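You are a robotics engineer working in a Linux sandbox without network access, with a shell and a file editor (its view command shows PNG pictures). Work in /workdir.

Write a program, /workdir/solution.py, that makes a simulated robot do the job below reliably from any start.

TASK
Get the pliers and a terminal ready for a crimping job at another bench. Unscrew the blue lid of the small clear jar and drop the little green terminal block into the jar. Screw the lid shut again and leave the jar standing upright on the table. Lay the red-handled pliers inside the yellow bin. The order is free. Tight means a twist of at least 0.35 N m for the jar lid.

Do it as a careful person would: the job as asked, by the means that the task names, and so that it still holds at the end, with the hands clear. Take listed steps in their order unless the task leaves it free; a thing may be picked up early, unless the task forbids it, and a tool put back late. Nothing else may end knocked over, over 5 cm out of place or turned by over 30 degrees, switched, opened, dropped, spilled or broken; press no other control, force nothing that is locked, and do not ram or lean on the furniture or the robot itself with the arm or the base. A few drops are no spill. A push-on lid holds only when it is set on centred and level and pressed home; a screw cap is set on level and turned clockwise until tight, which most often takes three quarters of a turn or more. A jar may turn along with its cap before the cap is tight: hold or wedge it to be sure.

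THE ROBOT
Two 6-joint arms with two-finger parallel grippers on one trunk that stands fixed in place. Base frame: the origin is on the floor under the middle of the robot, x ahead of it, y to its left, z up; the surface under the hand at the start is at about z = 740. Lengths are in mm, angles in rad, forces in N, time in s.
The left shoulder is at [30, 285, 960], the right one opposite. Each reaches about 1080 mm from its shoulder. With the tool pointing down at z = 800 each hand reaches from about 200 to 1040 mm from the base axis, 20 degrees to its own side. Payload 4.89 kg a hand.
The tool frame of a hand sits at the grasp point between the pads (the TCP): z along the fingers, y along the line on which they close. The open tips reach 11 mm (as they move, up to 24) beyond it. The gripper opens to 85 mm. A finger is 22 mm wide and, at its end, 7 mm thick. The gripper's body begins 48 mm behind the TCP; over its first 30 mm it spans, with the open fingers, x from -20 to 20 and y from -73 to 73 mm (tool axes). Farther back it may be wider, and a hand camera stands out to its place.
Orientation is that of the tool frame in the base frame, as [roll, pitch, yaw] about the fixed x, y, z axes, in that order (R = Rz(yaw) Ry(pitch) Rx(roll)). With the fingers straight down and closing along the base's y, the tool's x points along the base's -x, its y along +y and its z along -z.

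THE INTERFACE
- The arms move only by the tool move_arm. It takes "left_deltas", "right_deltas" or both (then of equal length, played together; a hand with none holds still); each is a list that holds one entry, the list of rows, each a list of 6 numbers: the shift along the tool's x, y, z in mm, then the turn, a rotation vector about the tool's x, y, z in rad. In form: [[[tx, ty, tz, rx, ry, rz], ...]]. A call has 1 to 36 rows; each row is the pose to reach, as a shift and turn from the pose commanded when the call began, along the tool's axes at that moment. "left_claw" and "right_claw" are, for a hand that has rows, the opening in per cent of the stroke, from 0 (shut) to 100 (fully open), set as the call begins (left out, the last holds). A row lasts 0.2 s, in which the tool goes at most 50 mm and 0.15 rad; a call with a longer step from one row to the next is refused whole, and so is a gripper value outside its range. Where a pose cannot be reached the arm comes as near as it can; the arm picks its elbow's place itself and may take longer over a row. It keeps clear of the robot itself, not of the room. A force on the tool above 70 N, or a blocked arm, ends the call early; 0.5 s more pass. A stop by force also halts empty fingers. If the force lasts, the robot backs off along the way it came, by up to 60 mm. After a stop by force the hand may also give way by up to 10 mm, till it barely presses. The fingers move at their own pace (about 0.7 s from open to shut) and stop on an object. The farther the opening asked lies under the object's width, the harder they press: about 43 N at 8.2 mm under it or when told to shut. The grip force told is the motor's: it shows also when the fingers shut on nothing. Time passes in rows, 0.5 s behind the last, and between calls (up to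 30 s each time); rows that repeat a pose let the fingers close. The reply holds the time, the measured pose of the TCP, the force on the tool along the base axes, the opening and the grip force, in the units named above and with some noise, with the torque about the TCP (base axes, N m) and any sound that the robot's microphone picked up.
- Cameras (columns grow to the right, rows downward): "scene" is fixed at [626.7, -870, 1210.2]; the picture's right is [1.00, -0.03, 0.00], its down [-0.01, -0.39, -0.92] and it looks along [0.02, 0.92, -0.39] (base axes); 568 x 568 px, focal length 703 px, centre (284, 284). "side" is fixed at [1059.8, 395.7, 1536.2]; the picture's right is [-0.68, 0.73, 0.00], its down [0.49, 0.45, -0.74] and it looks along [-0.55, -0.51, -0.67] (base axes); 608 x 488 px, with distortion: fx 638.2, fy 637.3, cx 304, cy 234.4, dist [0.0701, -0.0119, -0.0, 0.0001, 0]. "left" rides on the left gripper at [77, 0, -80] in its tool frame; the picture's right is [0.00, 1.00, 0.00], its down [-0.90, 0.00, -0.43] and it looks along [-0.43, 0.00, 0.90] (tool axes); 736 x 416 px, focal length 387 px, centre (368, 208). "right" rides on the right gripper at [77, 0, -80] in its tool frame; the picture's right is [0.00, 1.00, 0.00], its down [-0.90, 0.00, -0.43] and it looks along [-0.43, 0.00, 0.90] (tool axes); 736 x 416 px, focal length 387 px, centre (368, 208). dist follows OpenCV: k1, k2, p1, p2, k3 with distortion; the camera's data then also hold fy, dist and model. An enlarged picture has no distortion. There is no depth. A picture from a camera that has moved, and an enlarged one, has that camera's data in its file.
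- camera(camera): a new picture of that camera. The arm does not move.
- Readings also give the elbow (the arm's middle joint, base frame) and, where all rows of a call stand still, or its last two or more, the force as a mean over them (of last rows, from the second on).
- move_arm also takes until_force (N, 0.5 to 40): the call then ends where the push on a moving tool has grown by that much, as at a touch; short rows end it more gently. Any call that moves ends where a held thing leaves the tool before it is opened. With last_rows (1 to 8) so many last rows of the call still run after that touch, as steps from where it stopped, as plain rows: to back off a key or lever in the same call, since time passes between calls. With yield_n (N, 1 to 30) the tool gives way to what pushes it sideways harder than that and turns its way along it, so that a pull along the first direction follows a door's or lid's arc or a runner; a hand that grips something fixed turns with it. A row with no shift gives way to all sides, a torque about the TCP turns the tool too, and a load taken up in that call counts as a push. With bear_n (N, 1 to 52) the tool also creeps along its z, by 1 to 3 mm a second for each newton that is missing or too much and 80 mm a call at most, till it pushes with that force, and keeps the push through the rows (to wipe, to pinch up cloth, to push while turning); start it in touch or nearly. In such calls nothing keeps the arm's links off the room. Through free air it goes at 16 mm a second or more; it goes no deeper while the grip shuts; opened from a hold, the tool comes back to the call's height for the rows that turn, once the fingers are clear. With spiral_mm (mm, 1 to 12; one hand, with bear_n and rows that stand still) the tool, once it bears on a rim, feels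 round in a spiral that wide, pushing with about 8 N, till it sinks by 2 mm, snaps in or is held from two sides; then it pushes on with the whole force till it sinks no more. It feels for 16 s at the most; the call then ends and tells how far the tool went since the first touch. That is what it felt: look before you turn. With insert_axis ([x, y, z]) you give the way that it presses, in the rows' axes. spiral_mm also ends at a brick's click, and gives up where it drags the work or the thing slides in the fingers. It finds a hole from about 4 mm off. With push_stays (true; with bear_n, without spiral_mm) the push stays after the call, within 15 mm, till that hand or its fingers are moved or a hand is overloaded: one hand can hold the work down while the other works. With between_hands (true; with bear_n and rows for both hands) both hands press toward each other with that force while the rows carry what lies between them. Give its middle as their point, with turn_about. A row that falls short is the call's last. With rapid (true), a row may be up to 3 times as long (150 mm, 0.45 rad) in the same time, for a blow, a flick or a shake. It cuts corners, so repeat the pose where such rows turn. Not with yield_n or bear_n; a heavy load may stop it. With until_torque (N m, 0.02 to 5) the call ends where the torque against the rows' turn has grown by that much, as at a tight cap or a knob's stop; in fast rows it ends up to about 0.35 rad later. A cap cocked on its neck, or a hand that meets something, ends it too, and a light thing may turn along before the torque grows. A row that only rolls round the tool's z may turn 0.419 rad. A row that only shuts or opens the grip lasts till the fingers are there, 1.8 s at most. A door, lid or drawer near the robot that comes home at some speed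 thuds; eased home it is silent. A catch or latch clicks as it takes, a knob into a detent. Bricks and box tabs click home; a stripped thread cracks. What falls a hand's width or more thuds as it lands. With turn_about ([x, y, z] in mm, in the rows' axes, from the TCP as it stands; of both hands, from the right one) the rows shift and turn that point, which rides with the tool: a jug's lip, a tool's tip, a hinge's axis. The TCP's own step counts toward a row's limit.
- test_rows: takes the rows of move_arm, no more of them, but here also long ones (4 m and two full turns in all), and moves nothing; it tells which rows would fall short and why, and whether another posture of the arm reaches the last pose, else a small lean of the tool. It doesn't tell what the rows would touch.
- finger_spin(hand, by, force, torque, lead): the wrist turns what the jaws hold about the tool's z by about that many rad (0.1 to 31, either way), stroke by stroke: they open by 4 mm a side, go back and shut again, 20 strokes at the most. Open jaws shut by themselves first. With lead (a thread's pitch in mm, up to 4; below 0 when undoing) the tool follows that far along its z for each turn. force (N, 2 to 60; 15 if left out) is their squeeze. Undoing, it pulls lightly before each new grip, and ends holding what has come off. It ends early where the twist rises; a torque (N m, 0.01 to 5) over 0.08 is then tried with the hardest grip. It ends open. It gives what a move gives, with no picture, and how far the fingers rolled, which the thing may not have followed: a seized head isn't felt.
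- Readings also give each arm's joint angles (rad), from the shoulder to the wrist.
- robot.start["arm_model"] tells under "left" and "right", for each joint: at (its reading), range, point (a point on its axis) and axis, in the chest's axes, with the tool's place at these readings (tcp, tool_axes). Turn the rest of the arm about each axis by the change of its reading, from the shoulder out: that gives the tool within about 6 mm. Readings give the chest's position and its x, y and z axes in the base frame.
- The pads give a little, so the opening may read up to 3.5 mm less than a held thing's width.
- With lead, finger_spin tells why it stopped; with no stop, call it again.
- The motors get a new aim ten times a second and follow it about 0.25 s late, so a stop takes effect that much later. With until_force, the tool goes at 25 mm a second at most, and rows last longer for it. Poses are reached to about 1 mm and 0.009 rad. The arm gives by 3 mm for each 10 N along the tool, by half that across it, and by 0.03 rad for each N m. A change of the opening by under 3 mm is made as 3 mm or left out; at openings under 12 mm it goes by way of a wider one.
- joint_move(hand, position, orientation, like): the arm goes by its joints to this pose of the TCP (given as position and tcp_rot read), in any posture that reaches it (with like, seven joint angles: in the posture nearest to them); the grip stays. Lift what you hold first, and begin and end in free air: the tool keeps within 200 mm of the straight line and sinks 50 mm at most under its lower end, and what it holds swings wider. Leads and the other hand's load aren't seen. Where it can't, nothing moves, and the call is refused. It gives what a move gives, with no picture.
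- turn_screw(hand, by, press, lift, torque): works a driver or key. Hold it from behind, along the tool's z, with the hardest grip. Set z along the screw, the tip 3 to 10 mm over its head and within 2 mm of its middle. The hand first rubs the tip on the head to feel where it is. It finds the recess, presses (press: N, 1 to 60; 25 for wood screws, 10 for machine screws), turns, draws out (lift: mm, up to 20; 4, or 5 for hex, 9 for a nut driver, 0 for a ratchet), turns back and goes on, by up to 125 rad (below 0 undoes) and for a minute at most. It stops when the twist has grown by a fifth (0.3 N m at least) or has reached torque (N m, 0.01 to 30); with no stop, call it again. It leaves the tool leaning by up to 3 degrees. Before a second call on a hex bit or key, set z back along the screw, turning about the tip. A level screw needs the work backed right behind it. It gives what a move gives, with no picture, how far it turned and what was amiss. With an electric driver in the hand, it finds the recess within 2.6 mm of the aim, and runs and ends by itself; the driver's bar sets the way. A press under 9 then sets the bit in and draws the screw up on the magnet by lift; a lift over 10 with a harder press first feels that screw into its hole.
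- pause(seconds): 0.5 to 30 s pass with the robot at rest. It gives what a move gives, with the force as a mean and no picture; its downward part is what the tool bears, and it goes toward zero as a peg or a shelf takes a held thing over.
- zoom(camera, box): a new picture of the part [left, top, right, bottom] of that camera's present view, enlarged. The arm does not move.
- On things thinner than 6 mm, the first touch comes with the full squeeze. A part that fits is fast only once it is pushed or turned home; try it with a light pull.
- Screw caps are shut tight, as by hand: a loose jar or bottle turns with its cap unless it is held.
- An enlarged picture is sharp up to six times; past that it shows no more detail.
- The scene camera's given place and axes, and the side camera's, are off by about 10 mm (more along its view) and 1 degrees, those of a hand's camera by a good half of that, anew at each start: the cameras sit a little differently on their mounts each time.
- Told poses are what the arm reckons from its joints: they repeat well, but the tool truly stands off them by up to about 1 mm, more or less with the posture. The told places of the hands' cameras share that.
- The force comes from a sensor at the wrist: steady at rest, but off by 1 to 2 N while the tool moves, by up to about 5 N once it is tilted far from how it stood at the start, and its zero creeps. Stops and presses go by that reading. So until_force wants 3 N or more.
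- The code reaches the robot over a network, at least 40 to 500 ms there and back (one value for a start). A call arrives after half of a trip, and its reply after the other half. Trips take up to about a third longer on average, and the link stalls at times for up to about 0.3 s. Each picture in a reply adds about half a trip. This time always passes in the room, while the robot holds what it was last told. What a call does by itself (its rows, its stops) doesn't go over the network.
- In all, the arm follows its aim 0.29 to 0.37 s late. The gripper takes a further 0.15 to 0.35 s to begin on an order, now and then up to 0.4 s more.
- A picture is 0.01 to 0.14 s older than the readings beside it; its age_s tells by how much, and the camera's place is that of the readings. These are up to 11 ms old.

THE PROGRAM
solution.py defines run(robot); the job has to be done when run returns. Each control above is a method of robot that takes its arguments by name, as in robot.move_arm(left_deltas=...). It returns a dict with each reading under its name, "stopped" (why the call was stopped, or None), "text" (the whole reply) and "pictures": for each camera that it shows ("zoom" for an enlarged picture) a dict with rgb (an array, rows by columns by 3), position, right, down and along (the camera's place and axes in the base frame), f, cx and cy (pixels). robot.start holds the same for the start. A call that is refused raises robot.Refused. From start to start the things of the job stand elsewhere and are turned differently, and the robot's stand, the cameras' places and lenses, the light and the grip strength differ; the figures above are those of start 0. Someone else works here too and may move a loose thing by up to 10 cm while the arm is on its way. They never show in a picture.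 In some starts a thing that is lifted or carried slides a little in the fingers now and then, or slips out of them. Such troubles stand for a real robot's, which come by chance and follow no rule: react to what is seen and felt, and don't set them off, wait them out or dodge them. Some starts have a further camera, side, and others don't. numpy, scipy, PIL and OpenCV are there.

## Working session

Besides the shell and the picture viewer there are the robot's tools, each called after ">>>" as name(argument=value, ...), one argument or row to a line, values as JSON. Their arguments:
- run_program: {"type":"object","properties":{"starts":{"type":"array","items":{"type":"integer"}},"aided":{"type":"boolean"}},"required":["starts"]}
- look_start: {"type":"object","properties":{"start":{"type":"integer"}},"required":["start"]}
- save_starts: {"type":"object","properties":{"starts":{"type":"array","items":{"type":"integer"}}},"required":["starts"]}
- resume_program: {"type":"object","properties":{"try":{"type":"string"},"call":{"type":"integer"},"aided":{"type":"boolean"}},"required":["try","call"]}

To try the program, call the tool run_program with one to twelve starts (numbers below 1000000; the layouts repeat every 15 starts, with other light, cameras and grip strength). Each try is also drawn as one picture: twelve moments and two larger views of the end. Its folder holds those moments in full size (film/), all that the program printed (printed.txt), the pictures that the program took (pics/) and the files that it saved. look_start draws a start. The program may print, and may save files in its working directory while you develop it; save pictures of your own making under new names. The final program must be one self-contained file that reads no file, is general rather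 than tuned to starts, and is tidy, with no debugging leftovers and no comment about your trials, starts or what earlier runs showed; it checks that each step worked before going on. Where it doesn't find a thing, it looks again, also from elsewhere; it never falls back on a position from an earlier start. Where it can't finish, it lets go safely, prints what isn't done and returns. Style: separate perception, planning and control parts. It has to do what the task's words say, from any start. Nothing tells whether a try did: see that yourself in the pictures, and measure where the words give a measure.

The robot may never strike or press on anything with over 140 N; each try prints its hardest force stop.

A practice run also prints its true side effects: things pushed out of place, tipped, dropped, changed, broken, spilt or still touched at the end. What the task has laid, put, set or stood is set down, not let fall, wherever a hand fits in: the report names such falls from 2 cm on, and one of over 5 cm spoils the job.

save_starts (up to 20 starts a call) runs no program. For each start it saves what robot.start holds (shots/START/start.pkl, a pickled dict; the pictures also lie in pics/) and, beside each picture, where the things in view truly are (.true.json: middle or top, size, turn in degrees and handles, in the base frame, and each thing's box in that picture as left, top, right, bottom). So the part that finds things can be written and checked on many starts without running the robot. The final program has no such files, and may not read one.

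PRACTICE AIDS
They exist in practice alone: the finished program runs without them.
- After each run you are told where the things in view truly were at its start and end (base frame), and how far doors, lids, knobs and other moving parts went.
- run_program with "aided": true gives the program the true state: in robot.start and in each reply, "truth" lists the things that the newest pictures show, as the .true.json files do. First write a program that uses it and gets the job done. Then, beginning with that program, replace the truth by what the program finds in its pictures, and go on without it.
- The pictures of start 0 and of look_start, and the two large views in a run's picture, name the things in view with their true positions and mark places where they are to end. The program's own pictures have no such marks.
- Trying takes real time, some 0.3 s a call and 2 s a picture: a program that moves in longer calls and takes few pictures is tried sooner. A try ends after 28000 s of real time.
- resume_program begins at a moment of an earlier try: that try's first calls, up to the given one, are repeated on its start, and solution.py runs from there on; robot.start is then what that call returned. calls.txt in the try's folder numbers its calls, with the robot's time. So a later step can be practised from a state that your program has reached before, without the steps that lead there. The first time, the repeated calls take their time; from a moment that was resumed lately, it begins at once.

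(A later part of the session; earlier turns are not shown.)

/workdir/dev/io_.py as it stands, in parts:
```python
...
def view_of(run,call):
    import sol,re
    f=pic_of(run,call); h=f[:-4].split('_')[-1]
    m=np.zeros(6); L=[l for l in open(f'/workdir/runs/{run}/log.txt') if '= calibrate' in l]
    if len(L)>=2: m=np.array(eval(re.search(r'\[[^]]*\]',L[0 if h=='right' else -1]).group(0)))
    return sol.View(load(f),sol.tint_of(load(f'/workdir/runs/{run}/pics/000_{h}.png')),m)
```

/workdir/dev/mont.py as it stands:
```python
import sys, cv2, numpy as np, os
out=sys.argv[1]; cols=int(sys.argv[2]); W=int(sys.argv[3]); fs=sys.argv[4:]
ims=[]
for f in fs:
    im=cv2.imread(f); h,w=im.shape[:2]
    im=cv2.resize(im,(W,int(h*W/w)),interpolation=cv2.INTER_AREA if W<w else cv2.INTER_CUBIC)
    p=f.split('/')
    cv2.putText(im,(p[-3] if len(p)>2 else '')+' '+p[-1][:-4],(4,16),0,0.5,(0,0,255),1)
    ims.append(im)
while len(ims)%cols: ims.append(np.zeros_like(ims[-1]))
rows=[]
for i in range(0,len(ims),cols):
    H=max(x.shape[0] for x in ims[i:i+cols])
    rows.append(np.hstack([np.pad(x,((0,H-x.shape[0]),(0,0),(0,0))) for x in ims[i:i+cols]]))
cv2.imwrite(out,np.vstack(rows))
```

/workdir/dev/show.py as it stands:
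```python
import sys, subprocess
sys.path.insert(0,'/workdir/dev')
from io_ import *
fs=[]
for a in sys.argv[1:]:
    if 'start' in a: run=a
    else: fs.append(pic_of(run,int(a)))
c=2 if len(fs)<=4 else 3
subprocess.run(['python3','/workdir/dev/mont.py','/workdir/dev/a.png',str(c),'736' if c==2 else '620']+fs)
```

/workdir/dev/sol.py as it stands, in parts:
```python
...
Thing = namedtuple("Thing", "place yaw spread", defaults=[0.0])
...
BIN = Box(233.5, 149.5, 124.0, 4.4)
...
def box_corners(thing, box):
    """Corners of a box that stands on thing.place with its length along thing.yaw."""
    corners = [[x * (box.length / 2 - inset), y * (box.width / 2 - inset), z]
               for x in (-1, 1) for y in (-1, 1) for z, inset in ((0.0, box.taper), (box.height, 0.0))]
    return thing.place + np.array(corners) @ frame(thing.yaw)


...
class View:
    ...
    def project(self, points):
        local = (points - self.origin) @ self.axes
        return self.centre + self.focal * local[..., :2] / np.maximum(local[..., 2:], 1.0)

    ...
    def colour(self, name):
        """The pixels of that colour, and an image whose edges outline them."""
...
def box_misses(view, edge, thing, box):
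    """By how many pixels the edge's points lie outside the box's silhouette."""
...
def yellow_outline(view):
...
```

```bash
cd /workdir; cat dev/parts/3_planning.py dev/parts/4_control.py
```

```text
# ------------------------------------------------------------------------------ planning
# Hands and obstacles are sets of spheres, one row [x, y, z, radius] each.

def tip_reach(gap):
    """How far the fingertips stand out beyond the TCP."""
    return np.interp(gap, [9, 29, 47, 61, 75, 85], [24.6, 23.7, 21.6, 18.6, 14.8, 11.0])


def hand_spheres(pose, gap):
    finger = [[0, gap / 2 + 2, tip_reach(gap) - 10, 12], [0, gap / 2 + 5, -12, 13],
              [0, gap / 4 + 27, -38, 17], [0, gap / 8 + 43, -66, 20]]
    body = [[0, 0, -70, 28], [0, 0, -120, 42], [0, 0, -170, 45], [0, 0, -230, 55],
            [80, 0, -95, 19], [55, 0, -100, 16], [-38, 0, -98, 25]]
    spheres = np.r_[finger, np.multiply(finger, [1, -1, 1, 1]), body]
    spheres[:, :3] = pose[:3] + spheres[:, :3] @ axes_of(pose).T
    return spheres


def jar_spheres(foot):
    return np.array([[*raised(foot, height), JAR_RADIUS + 3] for height in (17, 38, 59)])


def bin_spheres(bin_):
    along, across = BIN.length / 2 - 5, BIN.width / 2 - 5
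    walls = [(x, y) for x in np.linspace(-along, along, 19) for y in (-across, across)]
    walls += [(x, y) for x in (-along, along) for y in np.linspace(-across, across, 13)]
    points = np.array([[x, y, z] for x, y in walls for z in np.linspace(15, BIN.height - 5, 8)])
    return np.c_[bin_.place + points @ frame(bin_.yaw), np.full(len(points), 6.0)]


def room_between(some, others):
    apart = np.linalg.norm(some[:, None, :3] - others[:, :3], axis=-1)
    return (apart - some[:, 3:] - others[:, 3]).min(initial=1000.0)


def clearance(pose, gap, obstacles):
    """The least room round a hand that comes straight down to the pose."""
    return min(room_between(hand_spheres(raised(pose, dz), gap), obstacles) for dz in (0, 20, 40, 70, 100))


def hidden(point, eye, obstacles):
    """Whether an obstacle lies in the line of sight."""
    return room_between(np.linspace(np.r_[raised(point, 8), 0], np.r_[eye, 0], 40), obstacles) < 6


def viewpoint(target, heading, reach, lean, pixel=(0, -40)):
    """The pose whose camera sees the target that far off, so far from the picture's middle."""
    pose = make_pose(np.zeros(3), heading, lean)
    axes = axes_of(pose)
    ray = axes @ CAMERA_AXES @ np.array([*pixel, CAMERA_FOCAL])
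    pose[:3] = target - reach * ray / np.linalg.norm(ray) - axes @ CAMERA_PLACE
    return pose


def viewpoints(target, headings, reach):
    """Poses to look at the target from, the steepest view first."""
    return [viewpoint(target, heading, reach, lean) for lean in rad([22, 10, 0, -15]) for heading in headings]


def calibration_poses(target, homeward):
    """Views of the lid from all round, near and far, and in all parts of the picture."""
    plan = [(0, 330, 0, (0, -60)), (-80, 270, 25, (-200, -80)), (-80, 290, -15, (200, -60)),
            (-30, 200, 5, (0, 20)), (0, 220, 25, (0, -90)), (80, 290, -15, (-200, -60)),
            (80, 270, 25, (200, -80)), (40, 200, 5, (0, 20)), (0, 300, -20, (0, -120))]
    return [viewpoint(target, homeward + rad(turn), reach, rad(lean), pixel) for turn, reach, lean, pixel in plan]


def lookouts(table):
    """Points of the bench to look at in a search, the likeliest first."""
    spots = [(720, -200), (580, 260), (540, -120), (780, 0), (600, -380), (600, 480), (860, -260), (800, 280)]
    return [np.array([x, y, table]) for x, y in spots]


def grip_height(level, gap, lean=0.0):
    """The TCP's height at which fingers at that gap end just above the level."""
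    return level + tip_reach(gap) * np.cos(lean) + FINGER_WIDTH / 2 * np.sin(lean) + TIP_CLEARANCE


def style_of(grip, slack):
    return round(np.degrees(grip.turn)) % 180, grip.offset, slack


def grip_point(thing, grip):
    return thing.place + grip.offset @ frame(thing.yaw)[:2]


def finger_prints(thing, grip, slack):
    """Points all over the two patches where the open fingers come down."""
    half = min(grip.width + thing.spread + slack, STROKE) / 2
    points = [[x, side * (half + y), 8] for x in range(-12, 13, 2) for y in range(1, 15) for side in (-1, 1)]
    return grip_point(thing, grip) + np.array(points) @ frame(thing.yaw + grip.turn)


def grasps(kind, thing, base, doubt):
    """The grasps of a thing from above, the handiest and least doubtful first; a lean buys reach."""
    homeward = azimuth_of(base - thing.place)
    options = []
    for grip, lean in product(kind.grips, rad([0, 12, 24, 36])):
        slack = min(kind.slacks, key=lambda slack: doubt(style_of(grip, slack)))
        heading, style = thing.yaw + grip.turn, style_of(grip, slack)
        twist = abs(wrap(heading - homeward))
        outward = heading if twist > np.pi / 2 else heading + np.pi
        point = grip_point(thing, grip) - 15 * np.sin(lean) * flat(outward)
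        pose = make_pose(at_height(point, grip_height(thing.place[2], grip.width, lean)), heading, lean, outward)
        grasp = Grasp(pose, grip.width, min(grip.width + thing.spread + slack, STROKE), style,
                      plain=lean == 0 and grip.offset == kind.grips[0].offset and doubt(style) < 1)
        options.append((grip.cost + 0.2 * twist + 15 * lean + 8 * doubt(style), grasp))
    return [grasp for _, grasp in sorted(options, key=lambda option: option[0])]


def presses(thing, base):
    """Poses that set the lower edge of the shut fingertips on a thing, the camera on the low side."""
    homeward = azimuth_of(base - thing.place)
    for lean, turn in product(rad([18, 30, 42]), sorted(range(-165, 166, 15), key=abs)):
        pose = make_pose(raised(thing.place, 3), homeward + rad(turn), -lean)
        yield shifted(pose, -axes_of(pose) @ [FINGER_WIDTH / 2, 0, tip_reach(0)])


def can_drag(kind, thing, goal, pose, obstacles):
    """Whether the thing and the hand on it get to the goal without coming nearer to anything."""
    line = thing.place + np.linspace(-1.5, 1.5, 9)[:, None] * kind.half_length * flat(thing.yaw) + 15 * UP
    shifts = np.linspace(0, 1, 7)[:, None] * (goal.place - thing.place)
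    rooms = [room_between(np.c_[line + shift, np.zeros(len(line))], obstacles) for shift in shifts]
    return (40 < distance(goal.place, thing.place) < 150 and min(rooms) >= min(rooms[0] - 3, 25)
            and all(clearance(shifted(pose, shift), 0, obstacles) > 3 for shift in shifts))


def carried_to(pose, thing, goal):
    """Where the hand goes when the thing that it holds is shifted and turned to the goal."""
    turn = frame(goal.yaw - thing.yaw)
    return np.r_[goal.place + (pose[:3] - thing.place) @ turn, pose[3] + goal.yaw - thing.yaw,
                 pose[4:] @ turn[:2, :2]]


def detour(start, goal, jar, berth):
    """The corner, if one is needed, that takes a way round the jar on the bench's bare side."""
    way = goal - start
    share = (jar - start[:3])[:2] @ way[:2] / (way[:2] @ way[:2] + 1e-9)
    if not 0.1 < share < 0.9 or distance(start + share * way, jar) > berth:
        return []
    aside = flat(azimuth_of(way) + np.pi / 2)
    return [np.r_[jar + berth * np.sign(aside @ RELAY_PLACE) * aside, (start + share * way)[3:]]]


def free_spots(free, kind, wish, yaws):
    """Places with enough bare table for that kind of thing, the nearest to the wish first."""
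    ticks = np.arange(-240, 241, 15)
    offsets = np.array([[x, y, 0] for x in ticks for y in ticks])
    for place in wish + offsets[np.argsort(np.linalg.norm(offsets, axis=1))]:
        for yaw in yaws:
            line = place + np.linspace(-1, 1, 7)[:, None] * kind.half_length * flat(yaw)
            if free.room(line).min() > kind.room:
                yield Thing(place, yaw)


def bin_poses(bin_, height):
    """The two ways to lay the pliers along the middle of the bin, with room for the camera."""
    return [make_pose(raised(bin_.place - 6 * flat(heading), BIN_FLOOR + height), heading)
            for heading in (bin_.yaw, bin_.yaw + np.pi)]


def in_bin(pliers, bin_):
    """Whether both ends of the pliers lie within the bin's walls."""
    ends = pliers.place + np.outer([-80, 80], flat(pliers.yaw)) - bin_.place
    return bool((abs(ends @ frame(bin_.yaw)[:2].T) < [BIN.length / 2, BIN.width / 2]).all())


def holds(foot, base):
    """The ways to hold the jar from the side, low enough to leave its lid free."""
    handiest = azimuth_of(foot - base) + rad(62)
    return [make_pose(raised(foot - 7 * flat(heading), HOLD_HEIGHT), heading, HOLD_LEAN)
            for heading in handiest + rad([0, -15, 15, -30, -45, 30, -60, -75])]


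# ------------------------------------------------------------------------------- control

class Arm:
    """One arm, its gripper and its camera."""

    LEVER = np.array([1.0, 1.0, 1.0, 100.0, 100.0, 100.0])     # weighs turns against shifts

    def __init__(self, robot, side):
        self.robot, self.side = robot, side
        self.reading = robot.start
        self.base = np.add(robot.start["chest position"], robot.start["arm_model"][side]["point"][0])
        self.rest = make_pose([430.0, np.sign(self.base[1]) * 540.0, NOMINAL_TABLE + 360], np.pi)
        self.travel_height = NOMINAL_TABLE + TRAVEL_HEIGHT
        self.tint, self.mount = tint_of(robot.start["pictures"][side]), np.zeros(6)
        self.first_view = View(robot.start["pictures"][side], self.tint)
        self.aim = self.pose        # the commanded pose, from which the rows of a call count
        self.caution = 1            # grows each time that the arm falls short of a pose
        self.squeezing = self.slipped = False

    def read(self, name):
        return np.array(self.reading[f"{self.side}_{name}"], float)

    @property
    def pose(self):
        axes = Rotation.from_euler("xyz", self.read("tcp_rot")).as_matrix()
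        return self.unwound(pose_of(self.read("position"), axes))

    @property
    def gap(self):
        return float(self.read("finger_gap"))

    @property
    def twist(self):
        return abs(self.read("wrist_torque")[2])

    @property
    def loaded(self):
        return self.squeezing and not self.slipped and self.gap > 3.5

    def homeward(self, point):
        """The heading in the middle of the wrist's range."""
        return azimuth_of(point[:3] - self.base) + np.pi

    def unwound(self, pose):
        return np.r_[pose[:3], wrap(pose[3], self.homeward(pose)), pose[4:]]

    def path(self, poses, step, turn, start=None):
        path, last = [], self.aim if start is None else start
        for pose in map(self.unwound, poses):
            change = pose - last
            count = max(np.linalg.norm(change[:3]) / step, (abs(change[3]) + np.linalg.norm(change[4:])) / turn)
            path += list(np.linspace(last, pose, int(count) + 2)[1:])
            last = pose
        return path

    def deltas(self, path):
        axes, turn, rows = axes_of(self.aim), np.zeros(3), []
        for pose in path:
            turn = continued(Rotation.from_matrix(axes.T @ axes_of(pose)).as_rotvec(), turn)
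            rows.append(np.r_[(pose - self.aim)[:3] @ axes, turn].tolist())
        return {f"{self.side}_deltas": [rows]}

    def route(self, goal, height=None, via=()):
        """The corners of the way to the goal, over everything that stands on the table."""
        goal, height = self.unwound(goal), height or self.travel_height
        if distance(self.aim, goal) < 15 and abs(goal - self.aim)[3:].max() < 0.25:
            return [goal]
        up, down = [[at_height(end, height)] if end[2] < height - 3 else [] for end in (self.aim, goal)]
        return up + [at_height(pose, height) for pose in via] + down + [goal]

    def can_reach(self, goal, spare=SPARE):
        """Whether the arm gets to the goal from above, with that much to spare."""
        wrist = goal[:3] - WRIST * axes_of(goal)[:, 2]
        twist = wrap(goal[3] - self.homeward(goal))
        if distance(wrist, self.base) > 950 or abs(twist) > rad(168):
            return False
        beyond = goal + self.caution * spare * np.r_[flat(azimuth_of(wrist - self.base)), twist / 200, 0, 0]
        path = self.path([at_height(beyond, max(goal[2], self.travel_height)), beyond], 400, 1.0)
        try:
            return "fall short" not in self.robot.test_rows(**self.deltas(path))["text"]
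        except self.robot.Refused:
            return False

    def first_reached(self, poses, spare=SPARE):
        return next((pose for pose in poses if self.can_reach(pose, spare)), None)

    def command(self, rows, **options):
        try:
            self.reading = self.robot.move_arm(**self.deltas(rows), **options)
        except self.robot.Refused as refusal:
            raise Trouble(f"the {self.side} arm refused a move ({refusal})") from refusal
        self.slipped |= "left the tool" in (self.reading["stopped"] or "")

    def follow(self, path, **options):
        """Run along the path; tells why the arm stopped early, if it did."""
        while path:
            part, path = path[:36], path[36:]
            self.command(part, **options)
            stopped, way = self.reading["stopped"], (part[-1] - self.aim) * self.LEVER
            done = np.clip((self.pose - self.aim) * self.LEVER @ way / (way @ way + 1e-9), 0, 1)
            self.aim = self.aim + (done if stopped else 1.0) * way / self.LEVER
            error = np.linalg.norm((self.pose - self.aim) * self.LEVER)
            if error > 6:
                self.aim = self.pose
            if stopped:
                return stopped
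            if error > 30:
                self.caution = min(self.caution + 0.5, 2)
                raise Trouble(f"the {self.side} arm fell short of a pose")
        return None

    def move(self, *poses, step=45.0, turn=0.14, **options):
        return self.follow(self.path([*poses, poses[-1]], step, turn), **options)

    def travel(self, goal, opening=None, height=None, via=()):
        """Go to the goal through free air."""
        for _ in range(2):
            stopped = self.move(*[pose for corner in self.route(goal, height, via) for pose in (corner, corner)],
                                **self.claw(opening))
            if stopped:
                raise Trouble(f"the {self.side} arm was stopped on its way ({stopped})")
            self.aim[:3] = self.pose[:3]
            if np.linalg.norm((self.pose - self.aim) * self.LEVER) > 1.0:
                self.aim = self.pose
            if np.linalg.norm(self.aim[:3] - goal[:3]) < 4:
                return

    def lower(self, goal, force=4.0, gently=0.0):
        """Go down to the goal, the last so many mm gently, or till a touch; tells the height left."""
        brake = self.unwound(at_height(goal, min(goal[2] + gently, self.aim[2])))
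        self.follow(self.path([brake], 10, 0.05) + self.path([goal, goal], 1.6, 0.05, brake), until_force=force)
        return self.pose[2] - goal[2]

    def rise(self, height=None):
        """Draw the hand straight up to the travel height."""
        height = height or self.travel_height
        if self.aim[2] < height - 3:
            start = raised(self.aim, 3)
            self.move(start, at_height(start, height), step=25)

    def claw(self, gap):
        if gap is None:
            return {}
        self.squeezing, self.slipped = gap == 0, False
        return {f"{self.side}_claw": float(np.clip(100 * gap / STROKE, 0, 100))}

    def grip(self, gap):
        """Set the fingers; 0 squeezes with the full force."""
        self.follow([self.aim] * 2, **self.claw(gap))

    def feel_in(self):
        """Feel round in a spiral till the held thing sinks onto its seat."""
        self.command([self.aim] * 3, bear_n=8, spiral_mm=6)
        self.aim = self.pose

    def build_twist(self, twist):
        """Turn on clockwise in small steps; tells whether that twist was then read at rest."""
        for _ in range(10):
            self.follow([self.aim - [0, 0, 0, rad(0.7), 0, 0]] * 4)
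            if self.twist >= twist:
                return True
        return False

    def look(self):
        return View(self.robot.camera(camera=self.side)["pictures"][self.side], self.tint, self.mount)
```

```bash
cd /workdir; cat dev/parts/5_task.py
```

```text
# ---------------------------------------------------------------------------------- task

PLIERS = Kind("pliers", find_pliers,
              [Grip(turn, width, (ahead, 0), cost + 0.2 * turn)
               for width, ahead, cost in ((48.0, 4, 0), (47.0, 13, 1), (24.0, PIVOT + 2, 7)) for turn in rad([0, 180])],
              slacks=(15.0, 8.0), half_length=60.0, room=48.0)
BLOCK = Kind("terminal block", find_terminal,
             [Grip(turn, TERMINAL.width, (aside, 0), abs(aside) / 3) for aside in (0, -9, 9) for turn in rad([0, 180])]
             + [Grip(turn, TERMINAL.length, (0, aside), 1 + abs(aside) / 2)
                for aside in (0, -8, 8) for turn in rad([90, 270])],
             slacks=(20.0, 9.0), half_length=0.0, room=50.0)
LID = Kind("lid", find_loose_lid, [Grip(turn, LID_WIDTH, (0, 0), 0) for turn in rad(np.arange(0, 360, 30))],
           slacks=(20.0, 9.0), half_length=0.0, room=55.0)


class Bench:
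    """What is known of the bench, and the looking and handling that all steps share."""

    def __init__(self, robot):
        self.left, self.right = Arm(robot, "left"), Arm(robot, "right")
        self.table = NOMINAL_TABLE
        self.seen = {}              # name -> Thing, as last seen
        self.doubts = []            # (place, style, weight): against grasps of things that lie there
        self.hold = None            # the right hand's pose while it holds the jar
        self.load = None            # what is being carried

    @property
    def jar(self):
        """The middle of the jar's foot."""
        return at_height(self.seen["jar"].place, self.table)

    def free_arms(self):
        return [self.right, self.left] if self.hold is None else [self.left]

    def nearest_arm(self, point):
        return min(self.free_arms(), key=lambda arm: distance(point, arm.base))

    def park(self, arm):
        if np.linalg.norm(arm.aim[:3] - arm.rest[:3]) > 30:
            arm.travel(arm.rest)

    def use(self, arm):
        """Give this arm the bench."""
        for other in self.free_arms():
            if other is not arm:
                self.park(other)
        return arm

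    def obstacles(self, jar=True):
        parts = [jar_spheres(self.jar) if jar else np.zeros((0, 4))]
        if "bin" in self.seen:
            parts.append(bin_spheres(self.seen["bin"]))
        if self.hold is not None:
            parts.append(hand_spheres(self.hold, 2 * JAR_RADIUS))
        return np.concatenate(parts)

    # -------- looking

    def look_at(self, arm, target, reach, headings=None):
        """A picture of the target, or None if this arm cannot get one."""
        home = self.use(arm).homeward(target)
        poses = viewpoints(target, headings or [home, home + 0.7, home - 0.7], reach)
        pose = arm.first_reached(pose for pose in poses if pose[2] > arm.travel_height - 25)
        if pose is None:
            return None
        arm.travel(pose, None if arm.squeezing else STROKE)
        return arm.look()

    def glimpses(self, name, find):
        """Where the thing may be: as last seen, then as pictures from all over the bench have it."""
        last = self.seen.get(name)
        yield from [last] if last else (find(arm.first_view) for arm in (self.right, self.left))
        for reach in (400, 310):
            for target in ([at_height(last.place, self.table)] if last else []) + lookouts(self.table):
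                view = self.look_at(self.nearest_arm(target), target, reach)
                yield view and find(view)

    def search(self, name, find, confirm):
        for glimpse in self.glimpses(name, find):
            thing = glimpse and confirm(glimpse)
            if thing:
                self.seen[name] = thing
                return thing
        raise Lost(f"no picture shows the {name}")

    def locate(self, kind):
        def find(view):
            return kind.find(view, self.table)

        def confirm(thing):
            for _ in range(3):
                view = self.look_at(self.nearest_arm(thing.place), thing.place, 300)
                aimed_at, thing = thing.place, view and find(view)
                if not thing or distance(thing.place, aimed_at) < 70:
                    break
            return thing

        return self.search(kind.name, find, confirm)

    def locate_jar(self, arm):
        def find(view):
            return find_lid(view, self.table + JAR_TOP, 45)

        def confirm(lid):
            view = self.look_at(arm, lid.place, 250)
            return view and find(view)

        return self.search("jar", find, confirm)

    def glance_at_jar(self):
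        """See whether the shut jar has been shifted."""
        view = self.look_at(self.nearest_arm(self.jar), raised(self.jar, JAR_TOP), 250)
        self.seen["jar"] = view and find_lid(view, self.table + JAR_TOP) or self.seen["jar"]

    def view_bin(self, arm, bin_):
        """A picture from above the bin, with its length across it."""
        rim = raised(bin_.place, BIN.height)
        across = wrap(bin_.yaw + np.pi / 2, arm.homeward(rim), np.pi)
        return self.look_at(arm, rim, 240, [across, across + np.pi])

    def measure_bin(self, arm, bin_):
        for _ in range(3):
            view = self.view_bin(arm, bin_)
            whole = view and find_bin(view, self.table, least_share=0.55)
            if whole and distance(whole.place, bin_.place) < 40:
                return whole
            bin_ = whole or view and find_bin(view, self.table)
            if not bin_:
                break
        return None

    def locate_bin(self):
        self.search("bin", lambda view: find_bin(view, self.table), lambda bin_: self.measure_bin(self.left, bin_))

    def calibrate_camera(self, arm):
        """Measure how the camera sits on the hand, and the table's height, by the jar's lid."""
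        top, sightings = self.locate_jar(arm).place, []
        for pose in calibration_poses(top, wrap(np.pi, arm.homeward(top))):
            if arm.can_reach(pose):
                arm.travel(pose)
                view = arm.look()
                found = lid_outline(view, top[2], 45)
                if found:
                    sightings.append((view, *found))
        if len(sightings) < 5:
            raise Trouble("there are too few views of the lid")
        mount, top, worst = calibrate(sightings)
        if worst > 1.8:
            raise Trouble("the views of the lid disagree")
        arm.mount, self.seen["jar"], self.table = mount, Thing(top, 0.0), top[2] - JAR_TOP
        arm.travel_height = self.table + TRAVEL_HEIGHT

    # -------- picking and placing

    def doubt(self, kind, style):
        """What speaks against that grasp: up to 1 for what is seen, 1 more for each failure."""
        place = self.seen[kind.name].place
        return max([weight for at, which, weight in self.doubts if which == style and distance(at, place) < 10] + [0])

    def note_clutter(self, kind, view):
        thing = self.seen[kind.name]
        for grip, slack in product(kind.grips, kind.slacks):
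            share = clutter(view, finger_prints(thing, grip, slack))
            if share > 0.04:
                self.doubts.append((thing.place, style_of(grip, slack), min(2 * share, 0.95)))

    def choose_grasp(self, arm, kind, plain=False, spare=PLANNED_SPARE):
        obstacles = self.obstacles()
        options = grasps(kind, self.seen[kind.name], self.use(arm).base, lambda style: self.doubt(kind, style))
        options = [grasp for grasp in options if grasp.plain or not plain]
        rooms = [clearance(grasp.pose, grasp.opening, obstacles) for grasp in options]
        for least, most in ((8, np.inf), (-2, 8)):
            for grasp, room in zip(options, rooms):
                if least < room <= most and arm.can_reach(grasp.pose, spare):
                    return grasp
        return None

    def failure(self, kind, grasp, what):
        """The trouble to raise for a grasp that has failed, which is then distrusted at this place."""
        self.doubts.append((self.seen[kind.name].place, grasp.style, self.doubt(kind, grasp.style) + 1))
        return Trouble(f"{what} the {kind.name}")

    def hover(self, arm, kind, plain):
        """Bring the open hand just over the thing, and follow it till it is seen to lie there."""
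        for looks in range(6):
            grasp = self.choose_grasp(arm, kind, plain, SPARE)
            if grasp is None:
                raise Trouble(f"the {arm.side} hand cannot get at the {kind.name}")
            above = raised(grasp.pose, HOVER)
            steady = looks > 0 and distance(arm.aim, above) < 6
            if steady and abs(wrap(arm.aim[3] - above[3])) < 0.25:
                arm.aim[:3] = arm.pose[:3]
                arm.move(above, **arm.claw(grasp.opening))
                return grasp
            arm.travel(at_height(above, arm.travel_height - 40), grasp.opening)
            if arm.lower(above, force=6) > 5:
                raise self.failure(kind, grasp, "the hand met something above")
            if steady and looks > 2:
                return grasp
            view = arm.look()
            thing = kind.find(view, self.table)
            if thing is None:
                if hidden(self.seen[kind.name].place, view.origin, self.obstacles()):
                    return grasp
                raise self.failure(kind, grasp, "the last look does not show")
            self.seen[kind.name] = thing
            self.note_clutter(kind, view)
        raise Trouble(f"the {kind.name} kept moving")

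    def corners(self, arm, kind, start, goal):
        """Nothing is carried over the jar."""
        return detour(arm.unwound(start), arm.unwound(goal), self.jar, 80 + 1.2 * kind.half_length)

    def carry_height(self, arm, kind, start, goal):
        """Low where the way is clear, so that nothing can fall far."""
        if goal is None:
            return arm.travel_height
        low, obstacles = self.table + LOW_CARRY, self.obstacles(jar=False)
        way = [at_height(pose, low) for pose in (start, *self.corners(arm, kind, start, goal), goal)]
        room = min(clearance(pose, arm.gap, obstacles) for pose in arm.path(way, 30, 0.3, arm.unwound(way[0])))
        return low if room > 5 + 1.4 * kind.half_length else arm.travel_height

    def pick(self, arm, kind, plain=False, bound_for=None):
        """Pick the thing up, with the fingertips just above what it lies on; gives the hand's pose there."""
        grasp = self.hover(arm, kind, plain)
        reach_gained = tip_reach(grasp.width) - tip_reach(grasp.opening)
        if arm.lower(raised(grasp.pose, -reach_gained - 6), gently=13) > 11:
            raise self.failure(kind, grasp, "the fingers met something on their way down to")
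        arm.move(raised(arm.aim, reach_gained + TIP_CLEARANCE))
        arm.grip(0)
        if abs(arm.gap - grasp.width) > 8 or not arm.loaded:
            arm.grip(grasp.opening)
            raise self.failure(kind, grasp, "the grip missed")
        pose = arm.aim.copy()
        self.load = Load(arm, kind, pose, self.carry_height(arm, kind, pose, bound_for))
        arm.rise(self.load.height)
        self.check_load()
        return pose

    def check_load(self):
        arm, kind, _, _ = self.load
        if not arm.loaded:
            self.load, self.seen[kind.name] = None, Thing(at_height(arm.pose[:3], self.table), 0.0)
            raise Trouble(f"the {kind.name} slipped out of the fingers")

    def carry(self, pose):
        arm, kind, _, height = self.load
        try:
            arm.travel(pose, height=height, via=self.corners(arm, kind, arm.aim, pose))
        finally:
            self.check_load()

    def set_down(self, pose):
        """Lower what is being carried till it rests, and let go."""
        arm, kind, _, height = self.load
        if distance(arm.aim, pose) > 1.5:
            self.carry(at_height(pose, height))
        short = arm.lower(raised(pose, -8), gently=20) - 8
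        self.check_load()
        if short > 25:
            raise Trouble(f"something is in the way of the {kind.name}")
        if short > 6:
            arm.lower(raised(pose, -2), force=10, gently=30)
        arm.grip(arm.gap + 11)
        self.load, self.seen[kind.name] = None, Thing(at_height(pose[:3], self.table), 0.0)
        arm.rise()

    def choose_spot(self, arm, kind, pose_for, wish, yaws, suits=lambda spot: True):
        """A free place near the wish at which this arm can set the thing down."""
        obstacles, gap = self.obstacles(), kind.grips[0].width + kind.slacks[0]
        for reach in (400, 330, 470):
            view = self.look_at(arm, wish, reach)
            spots = free_spots(FreeTable(view, wish), kind, wish, yaws) if view else []
            roomy = (spot for spot in spots if suits(spot) and clearance(pose_for(spot), gap, obstacles) > 20)
            for spot in islice(roomy, 20):
                if arm.can_reach(pose_for(spot), PLANNED_SPARE):
                    return spot
        raise Trouble(f"there is no free place for the {kind.name}")

    def drag_clear(self, kind):
        """Set a fingertip on a thing that has no room round it for a grasp, and draw it away."""
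        thing, obstacles = self.seen[kind.name], self.obstacles()
        for arm in self.free_arms():
            roomy = (pose for pose in presses(thing, arm.base) if clearance(pose, 0, obstacles) > 5)
            pose = self.use(arm).first_reached(roomy)
            if pose is not None:
                break
        else:
            raise Trouble(f"neither hand can get at the {kind.name}")

        def pose_for(spot):
            return carried_to(pose, thing, spot)

        spot = self.choose_spot(arm, kind._replace(room=kind.room / 2), pose_for, thing.place, [thing.yaw],
                                lambda spot: can_drag(kind, thing, spot, pose, obstacles))
        arm.travel(at_height(pose, arm.travel_height), 0)
        arm.lower(pose, force=5, gently=22)
        arm.move(at_height(pose_for(spot), arm.aim[2]), step=6, until_force=12)
        arm.rise()
        arm.grip(STROKE)
        self.seen[kind.name] = spot

    def bring_near(self, kind, wish=RELAY_PLACE):
        """Move a thing to a free place where the left hand can take it."""
        for arm in self.free_arms():
            grasp = self.choose_grasp(arm, kind)
            if grasp and self.doubt(kind, grasp.style) < 1:
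                break
        else:
            self.doubts.clear()
            self.drag_clear(kind)
            return
        thing = self.seen[kind.name]
        spot = self.choose_spot(arm, kind, lambda spot: carried_to(grasp.pose, thing, spot),
                                self.jar + wish, rad([90, 270, 135, 315]))
        start = self.pick(arm, kind, bound_for=carried_to(grasp.pose, thing, spot))
        thing = self.seen[kind.name]
        pose = arm.first_reached(carried_to(start, thing, Thing(spot.place, spot.yaw + turn)) for turn in (0, np.pi))
        if pose is None:
            raise Trouble(f"the place for the {kind.name} is out of reach")
        self.set_down(pose)

    def clear_hands(self):
        """After trouble: put back what is being carried, and lift the free hands."""
        if self.load:
            arm, _, pose, height = self.load
            try:
                arm.rise(height)
                self.check_load()
                self.set_down(pose)
            except Trouble:
                if arm.loaded:
                    arm.lower(at_height(arm.aim, pose[2] - 8), gently=20)
                    arm.grip(arm.gap + 11)
                self.load = None
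        for arm in self.free_arms():
            if arm.squeezing:
                arm.grip(arm.gap + 14)
            arm.rise()


class PliersJob:
    """Lay the pliers in the bin."""

    def __init__(self, bench):
        self.bench, self.done = bench, False

    def step(self):
        bench = self.bench
        bench.locate_bin()
        if in_bin(bench.locate(PLIERS), bench.seen["bin"]):
            self.done = True
            return
        for _ in range(3):
            arm = self.direct_hand()
            if arm:
                break
            bench.bring_near(PLIERS)
            bench.locate(PLIERS)
        else:
            raise Trouble("no hand can take the pliers to the bin")
        if arm is not bench.left:
            bench.seen["bin"] = bench.measure_bin(arm, bench.seen["bin"]) or bench.seen["bin"]
        height = bench.pick(arm, PLIERS, plain=True)[2] - bench.table
        bench.set_down(self.line_up(arm, height))
        view = bench.view_bin(arm, bench.seen["bin"]) or bench.view_bin(bench.left, bench.seen["bin"])
        bin_, pliers = view and find_bin(view, bench.table), view and find_pliers(view, bench.table + BIN_FLOOR)
        self.done = bool(bin_ and pliers) and in_bin(pliers, bin_)
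        if not self.done:
            raise Trouble("the pliers are not seen in the bin")

    def direct_hand(self):
        """A hand that can take the pliers straight to the bin."""
        bench = self.bench
        for arm in bench.free_arms():
            if bench.choose_grasp(arm, PLIERS, plain=True):
                if arm.first_reached(bin_poses(bench.seen["bin"], 25.0), PLANNED_SPARE) is not None:
                    return arm
        return None

    def line_up(self, arm, height):
        """Carry the pliers over the bin as it stands now; gives the pose that lays them in."""
        bench = self.bench
        for _ in range(3):
            pose = arm.first_reached(bin_poses(bench.seen["bin"], height))
            if pose is None:
                raise Trouble("the bin is out of reach")
            bench.carry(at_height(pose, arm.travel_height))
            if bin_is_at(arm.look(), bench.seen["bin"]):
                return pose
            try:
                bench.seen["bin"] = bench.measure_bin(arm, bench.seen["bin"]) or bench.seen["bin"]
            finally:
                bench.check_load()
        raise Trouble("the bin is not where it was")


class JarJob:
    """Open the jar, drop the terminal block in and screw the jar shut."""

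    def __init__(self, bench):
        self.bench, self.arm = bench, bench.left
        self.top = None             # the middle of the shut lid's top, as the left camera has it
        self.to_fill, self.staged, self.strayed, self.filled = True, False, False, False
        self.lid_on, self.tight, self.standing = True, True, True

    @property
    def done(self):
        return self.tight and self.standing and not self.to_fill

    def step(self):
        if self.tight and not self.to_fill:
            self.leave()
        elif self.tight and not self.staged:
            self.stage()
        elif self.bench.hold is None:
            self.hold()
        elif self.lid_on:
            self.open()
        elif self.to_fill and self.staged:
            self.fill()
        else:
            self.close()

    def review(self):
        """See from above whether the lid lies on the held jar, or else the block in it."""
        bench = self.bench
        if bench.hold is None or self.tight:
            return
        view = bench.look_at(self.arm, bench.jar, 290, [bench.hold[3] + turn for turn in (0, 0.7, 1.4)])
        if view:
            self.lid_on = lid_on_jar(view, bench.jar)
            if not self.lid_on and block_in_jar(view, bench.jar):
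                self.to_fill, self.filled = False, True

    def stage(self):
        """Have the block lie on the near side, where the holding arm will not be in the way."""
        bench = self.bench
        self.release()
        block = bench.locate(BLOCK).place
        if distance(block, bench.jar) < 55:
            self.slide_jar(35 * flat(azimuth_of(bench.jar - block)))
        near = block[0] < bench.jar[0] + RELAY_PLACE[0] + 15
        if self.strayed or not (near and bench.choose_grasp(self.arm, BLOCK, plain=True)):
            bench.bring_near(BLOCK)
        self.staged = True

    def leave(self):
        """Let go of the shut jar, and see that it stands upright by itself."""
        bench = self.bench
        self.release()
        if abs(bench.locate_jar(bench.right).place[2] - bench.table - JAR_TOP) > 6:
            raise Trouble("the jar does not stand as it should")
        self.standing = True

    # -------- the holding hand

    def hold(self):
        bench = self.bench
        arm = bench.use(bench.right)
        for _ in range(3):
            if self.tight:
                bench.locate_jar(arm)
            walls = bench.obstacles(jar=False)
            pose = arm.first_reached(pose for pose in holds(bench.jar, arm.base) if clearance(pose, STROKE, walls) > 5)
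            if pose is None:
                raise Trouble("there is no room to hold the jar")
            arm.travel(shifted(pose, 62 * UP - 40 * flat(pose[3])), STROKE)
            lid = self.tight and find_lid(arm.look(), bench.table + JAR_TOP)
            if not self.tight or lid and distance(lid.place, bench.jar) < 5:
                break
        else:
            raise Trouble("the jar kept moving")
        arm.move(raised(pose, 65))
        if arm.lower(pose, force=5) > 8:
            raise Trouble("the hand met something on its way down to the jar")
        arm.grip(0)
        if abs(arm.gap - JAR_WIDTH) > 4:
            arm.grip(STROKE)
            raise Trouble("the grip missed the jar")
        bench.hold, self.standing = arm.aim.copy(), False

    def slide_jar(self, shift):
        """Make room beside the shut jar."""
        bench = self.bench
        self.hold()
        bench.right.move(shifted(bench.hold, shift), step=5, until_force=10)
        self.release()
        bench.locate_jar(bench.right)

    def release(self):
        bench = self.bench
        if bench.hold is not None:
            bench.park(self.arm)
            bench.right.grip(STROKE)
            bench.right.rise()
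            bench.hold = None

    # -------- the working hand

    def on_lid(self, turn, lift=0.0, top=None):
        """The pose on the lid, with the camera turned away from the holding hand."""
        return make_pose(raised(self.top if top is None else top, LID_GRIP + lift), self.bench.hold[3] + turn)

    def see_lid(self, height):
        lid = find_lid(self.arm.look(), height)
        if lid is None:
            raise Trouble("the lid is not where it should be")
        return lid.place

    def at_hand(self, kind):
        """Whether the left hand can take the thing while the jar is being held."""
        try:
            self.bench.locate(kind)
        except Lost:
            return False
        return self.bench.choose_grasp(self.arm, kind, plain=True) is not None

    def lid_place(self):
        """The pose that sets the lid down on a free place near the jar."""
        bench = self.bench

        def pose_for(spot):
            return make_pose(at_height(spot.place, grip_height(bench.table, LID_WIDTH)), spot.yaw)

        headings = bench.hold[3] + rad([40, 0, 80, 120])
        return pose_for(bench.choose_spot(self.arm, LID, pose_for, bench.jar + LID_PLACE, headings))

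    def open(self):
        bench, arm, place = self.bench, self.arm, self.lid_place()
        arm.travel(self.on_lid(-SWING, HOVER, raised(bench.jar, JAR_TOP)), STROKE)
        top = self.see_lid(bench.table + JAR_TOP)
        arm.move(self.on_lid(-SWING, HOVER - 20, top))
        if arm.lower(self.on_lid(-SWING, 0, top), force=5) > 3:
            raise Trouble("the fingers met something on their way down to the lid")
        if self.tight:
            self.top = self.see_lid(top[2])
        if distance(top, self.top) < 3:
            self.unscrew()
        else:
            arm.grip(0)
        arm.move(raised(arm.aim, 18), step=4)
        seat = arm.aim.copy()
        if arm.move(shifted(seat, 10 * flat(bench.hold[3] + np.pi / 2)), step=2.5, until_force=6) and arm.loaded:
            arm.move(seat)
            arm.lower(raised(seat, -18), force=10)
            raise Trouble("the lid is still on its thread")
        self.lid_on = False
        bench.load = Load(arm, LID, place, bench.carry_height(arm, LID, arm.aim, place))
        bench.check_load()
        bench.set_down(place)

    def unscrew(self):
        """Turn the lid, stroke by stroke, till it has run freely for a whole turn."""
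        arm, free_strokes = self.arm, 0
        for _ in range(12):
            arm.grip(0)
            self.tight = False
            arm.move(self.on_lid(SWING, min(free_strokes + 1, 4) * STROKE_RISE), turn=0.1)
            free_strokes += arm.twist < 0.25
            if free_strokes * 2 * SWING > rad(350):
                return
            arm.grip(LID_WIDTH + 14)
            if free_strokes == 2:
                self.top = at_height(self.see_lid(self.top[2]), self.top[2])
                self.bench.seen["jar"] = Thing(self.top, 0.0)
            arm.move(self.on_lid(-SWING, free_strokes * STROKE_RISE), turn=0.3)
        raise Trouble("the lid does not turn")

    def fill(self):
        """Drop the block in; if it is not at hand, the jar has to be shut again and the block fetched."""
        bench, arm = self.bench, self.arm
        if not self.at_hand(BLOCK):
            self.staged, self.strayed = False, True
            return
        pose = make_pose(raised(bench.jar, JAR_RIM - DROP_DEPTH + tip_reach(0)), bench.hold[3] + rad(50))
        bench.pick(arm, BLOCK, plain=True, bound_for=pose)
        bench.carry(at_height(pose, bench.table + LOW_CARRY))
        short = arm.lower(pose)
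        bench.check_load()
        if short > DROP_DEPTH - 12:
            raise Trouble("the fingers do not go into the jar")
        arm.grip(arm.gap + 7)
        bench.load, bench.seen[BLOCK.name] = None, Thing(bench.jar, 0.0)
        arm.rise()
        self.review()
        if not self.filled:
            raise Trouble("the terminal block is not in the jar")

    def close(self):
        bench = self.bench
        if not self.at_hand(LID):
            self.release()
            bench.locate(LID)
            bench.bring_near(LID, LID_PLACE)
            return
        bench.pick(self.arm, LID, plain=True, bound_for=self.on_lid(SWING))
        self.seat_lid()
        self.screw_down()

    def seat_lid(self):
        """Set the lid on the neck, allowing for where it sits in the fingers."""
        bench, arm = self.bench, self.arm
        for _ in range(3):
            bench.carry(self.on_lid(SWING, 30))
            offset = self.see_lid(arm.pose[2] - LID_GRIP) - arm.pose[:3]
            if np.hypot(*offset[:2]) > 7 or offset[2] > 5 - LID_GRIP:
                raise Trouble("the lid has slid too far in the fingers")
            shut = make_pose(self.top - offset, bench.hold[3] + SWING)
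            arm.move(raised(shut, 16))
            if arm.lower(shut, force=6, gently=14) > SEATED and arm.loaded:
                arm.feel_in()
            bench.check_load()
            if arm.pose[2] - shut[2] < SEATED:
                self.lid_on, bench.load = True, None
                return
            arm.move(raised(arm.aim, 15), step=5)
        raise Trouble("the lid does not sit down on the jar")

    def screw_down(self):
        """Turn the lid clockwise till the twist has risen, and see that it is all the way down."""
        arm = self.arm
        for stroke in range(9):
            lift = max(3.0 - stroke * STROKE_RISE, 0.0)
            arm.grip(LID_WIDTH + 14)
            arm.move(self.on_lid(SWING, lift), turn=0.3)
            arm.grip(0)
            resists = arm.move(self.on_lid(-SWING, lift - STROKE_RISE), turn=0.05, until_torque=TIGHTENING)
            if resists and arm.build_twist(PROOF):
                break
        else:
            raise Trouble("the lid does not get tight")
        print(f"The lid bears a twist of {arm.twist:.2f} N m.")
        arm.grip(STROKE)
        arm.move(self.on_lid(-SWING), turn=0.3)
        if self.see_lid(self.top[2])[2] > self.top[2] + 1.8:
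            raise Trouble("the lid stands too high")
        self.tight = True
        arm.rise()


def persist(bench, step, finished=lambda: True, review=lambda: None, patience=6):
    """Repeat the step till the work is finished, or till it has met with too much trouble."""
    troubled = False
    while patience > -3:
        try:
            if troubled:
                bench.clear_hands()
                review()
                troubled = False
            if patience <= 0:
                break
            step()
            if finished():
                return True
            patience -= 0.1
        except Trouble as trouble:
            print(f"Trouble: {trouble}.")
            troubled, patience = True, patience - (3 if isinstance(trouble, Lost) else 1)
    return False


def run(robot):
    bench = Bench(robot)
    pliers, jar = PliersJob(bench), JarJob(bench)
    if all(persist(bench, lambda: bench.calibrate_camera(arm)) for arm in (bench.right, bench.left)):
        persist(bench, pliers.step, lambda: pliers.done, bench.glance_at_jar, patience=9)
        if not persist(bench, jar.step, lambda: jar.done, jar.review, patience=12):
            jar.to_fill = False
            persist(bench, jar.step, lambda: jar.done, jar.review, patience=3)
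            persist(bench, jar.release, patience=2)
        if not pliers.done:
            persist(bench, pliers.step, lambda: pliers.done, bench.glance_at_jar, patience=3)
    for arm in bench.free_arms():
        persist(bench, lambda: bench.park(arm), patience=2)

    results = {"the pliers lie in the bin": pliers.done, "the terminal block is in the jar": jar.filled,
               "the lid is screwed tight": jar.tight, "the jar stands upright": jar.standing}
    for result, reached in results.items():
        print(f"{'Done' if reached else 'NOT DONE'}: {result}.")
```

```bash
cd /workdir; python3 dev/show.py 035_start414 193 196; cat dev/io_.py | head -60
```

```text
import json, glob, cv2, numpy as np, pickle
def load(f):
    c=json.load(open(f[:-4]+'.json')); c['rgb']=cv2.imread(f)[:,:,::-1].copy()
    for k in ('position','right','down','along'): c[k]=np.array(c[k],float)
    return c
def pics(run,cam):
    return [f for f in sorted(glob.glob(f'/workdir/runs/{run}/pics/*_{cam}.png'))]
def shot(s):
    d=pickle.load(open(f'/workdir/shots/{s}/start.pkl','rb')); T={}
    for f in glob.glob(f'/workdir/shots/{s}/pics/*.true.json'):
        for t in json.load(open(f))['things']: T.setdefault(t['name'],t)
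    return d,T
def pic_of(run,call):
    calls=[int(l.split()[0]) for l in open(f'/workdir/runs/{run}/calls.txt') if 'camera' in l.split()]
    F=[f for f in sorted(glob.glob(f'/workdir/runs/{run}/pics/*.png'),key=lambda f:int(f.split('/')[-1].split('_')[0])) if not f.split('/')[-1].startswith('000_')]
    return F[calls.index(call)]
def view_of(run,call):
    import sol,re
    f=pic_of(run,call); h=f[:-4].split('_')[-1]
    m=np.zeros(6); L=[l for l in open(f'/workdir/runs/{run}/log.txt') if '= calibrate' in l]
    if len(L)>=2: m=np.array(eval(re.search(r'\[[^]]*\]',L[0 if h=='right' else -1]).group(0)))
    return sol.View(load(f),sol.tint_of(load(f'/workdir/runs/{run}/pics/000_{h}.png')),m)
```

View /workdir/dev/a.png

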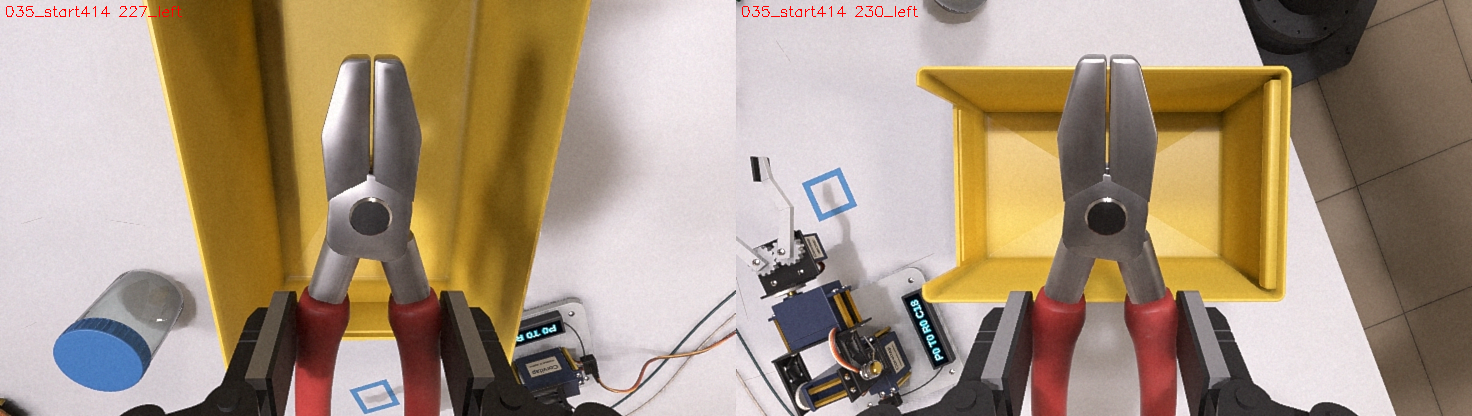

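```bash
cd /workdir/dev; cat > t_binat.py <<'E'
import sol, io_, numpy as np, cv2
from sol import *
v=io_.view_of('035_start414',193)
b=Thing(np.array([650.1,272.97,738.89]),2.74)
e=yellow_outline(v)
print(e is None)
m=box_misses(v,e,b,BIN)
print(np.round(m).astype(int))
print((m>10).mean(),(abs(m)<10).mean())
im=np.uint8(np.clip(v.rgb*200,0,255))[:,:,::-1].copy()
mask=v.colour('yellow')[0]
im2=im.copy(); im2[mask]=(255,0,255)
for p in e: cv2.circle(im,tuple(int(x) for x in p),2,(0,0,255),-1)
for p in v.project(box_corners(b,BIN)): cv2.circle(im,tuple(int(x) for x in p),4,(255,0,0),-1)
cv2.imwrite('b.png',np.vstack([im,im2]))
E
python3 t_binat.py
```

```text
False
[   0    0    0    0    0    0    0    1    1    1    1    2    2    2
    2    3    3    3    5    4    7    7    6    9   11   10   11   11
   10   13   11   10   11   13   13   11   13   14   16   14   14   16
    6   -3  -13  -22  -31  -34  -34  -33  -37  -36  -35  -38  -38  -37
  -37  -38  -40  -40  -41  -41  -40  -43  -41  -45  -43  -44  -44  -34
  -25  -16   -5   -3   -3   -3   -3   -3   -3   -3   -3   -2   -2   -2
   -2   -2   -2   -2   -2   -2   -2   -2   -2   -2   -1   -1   -1   -1
   -1   -1   -1   -1   -1   -1   -1    0    0    0    0    0    0    0
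   -2  -10  -19  -28  -37  -46  -55  -65  -73  -83  -92 -101 -103 -104
 -104 -104 -104 -103 -103 -104 -103 -103 -102 -103 -103 -102 -102 -101
 -101 -102 -101 -103 -101 -102 -101 -101 -103  -98  -90  -80  -71  -62
  -53  -44  -34  -25  -16   -7]
0.1125 0.43125
```

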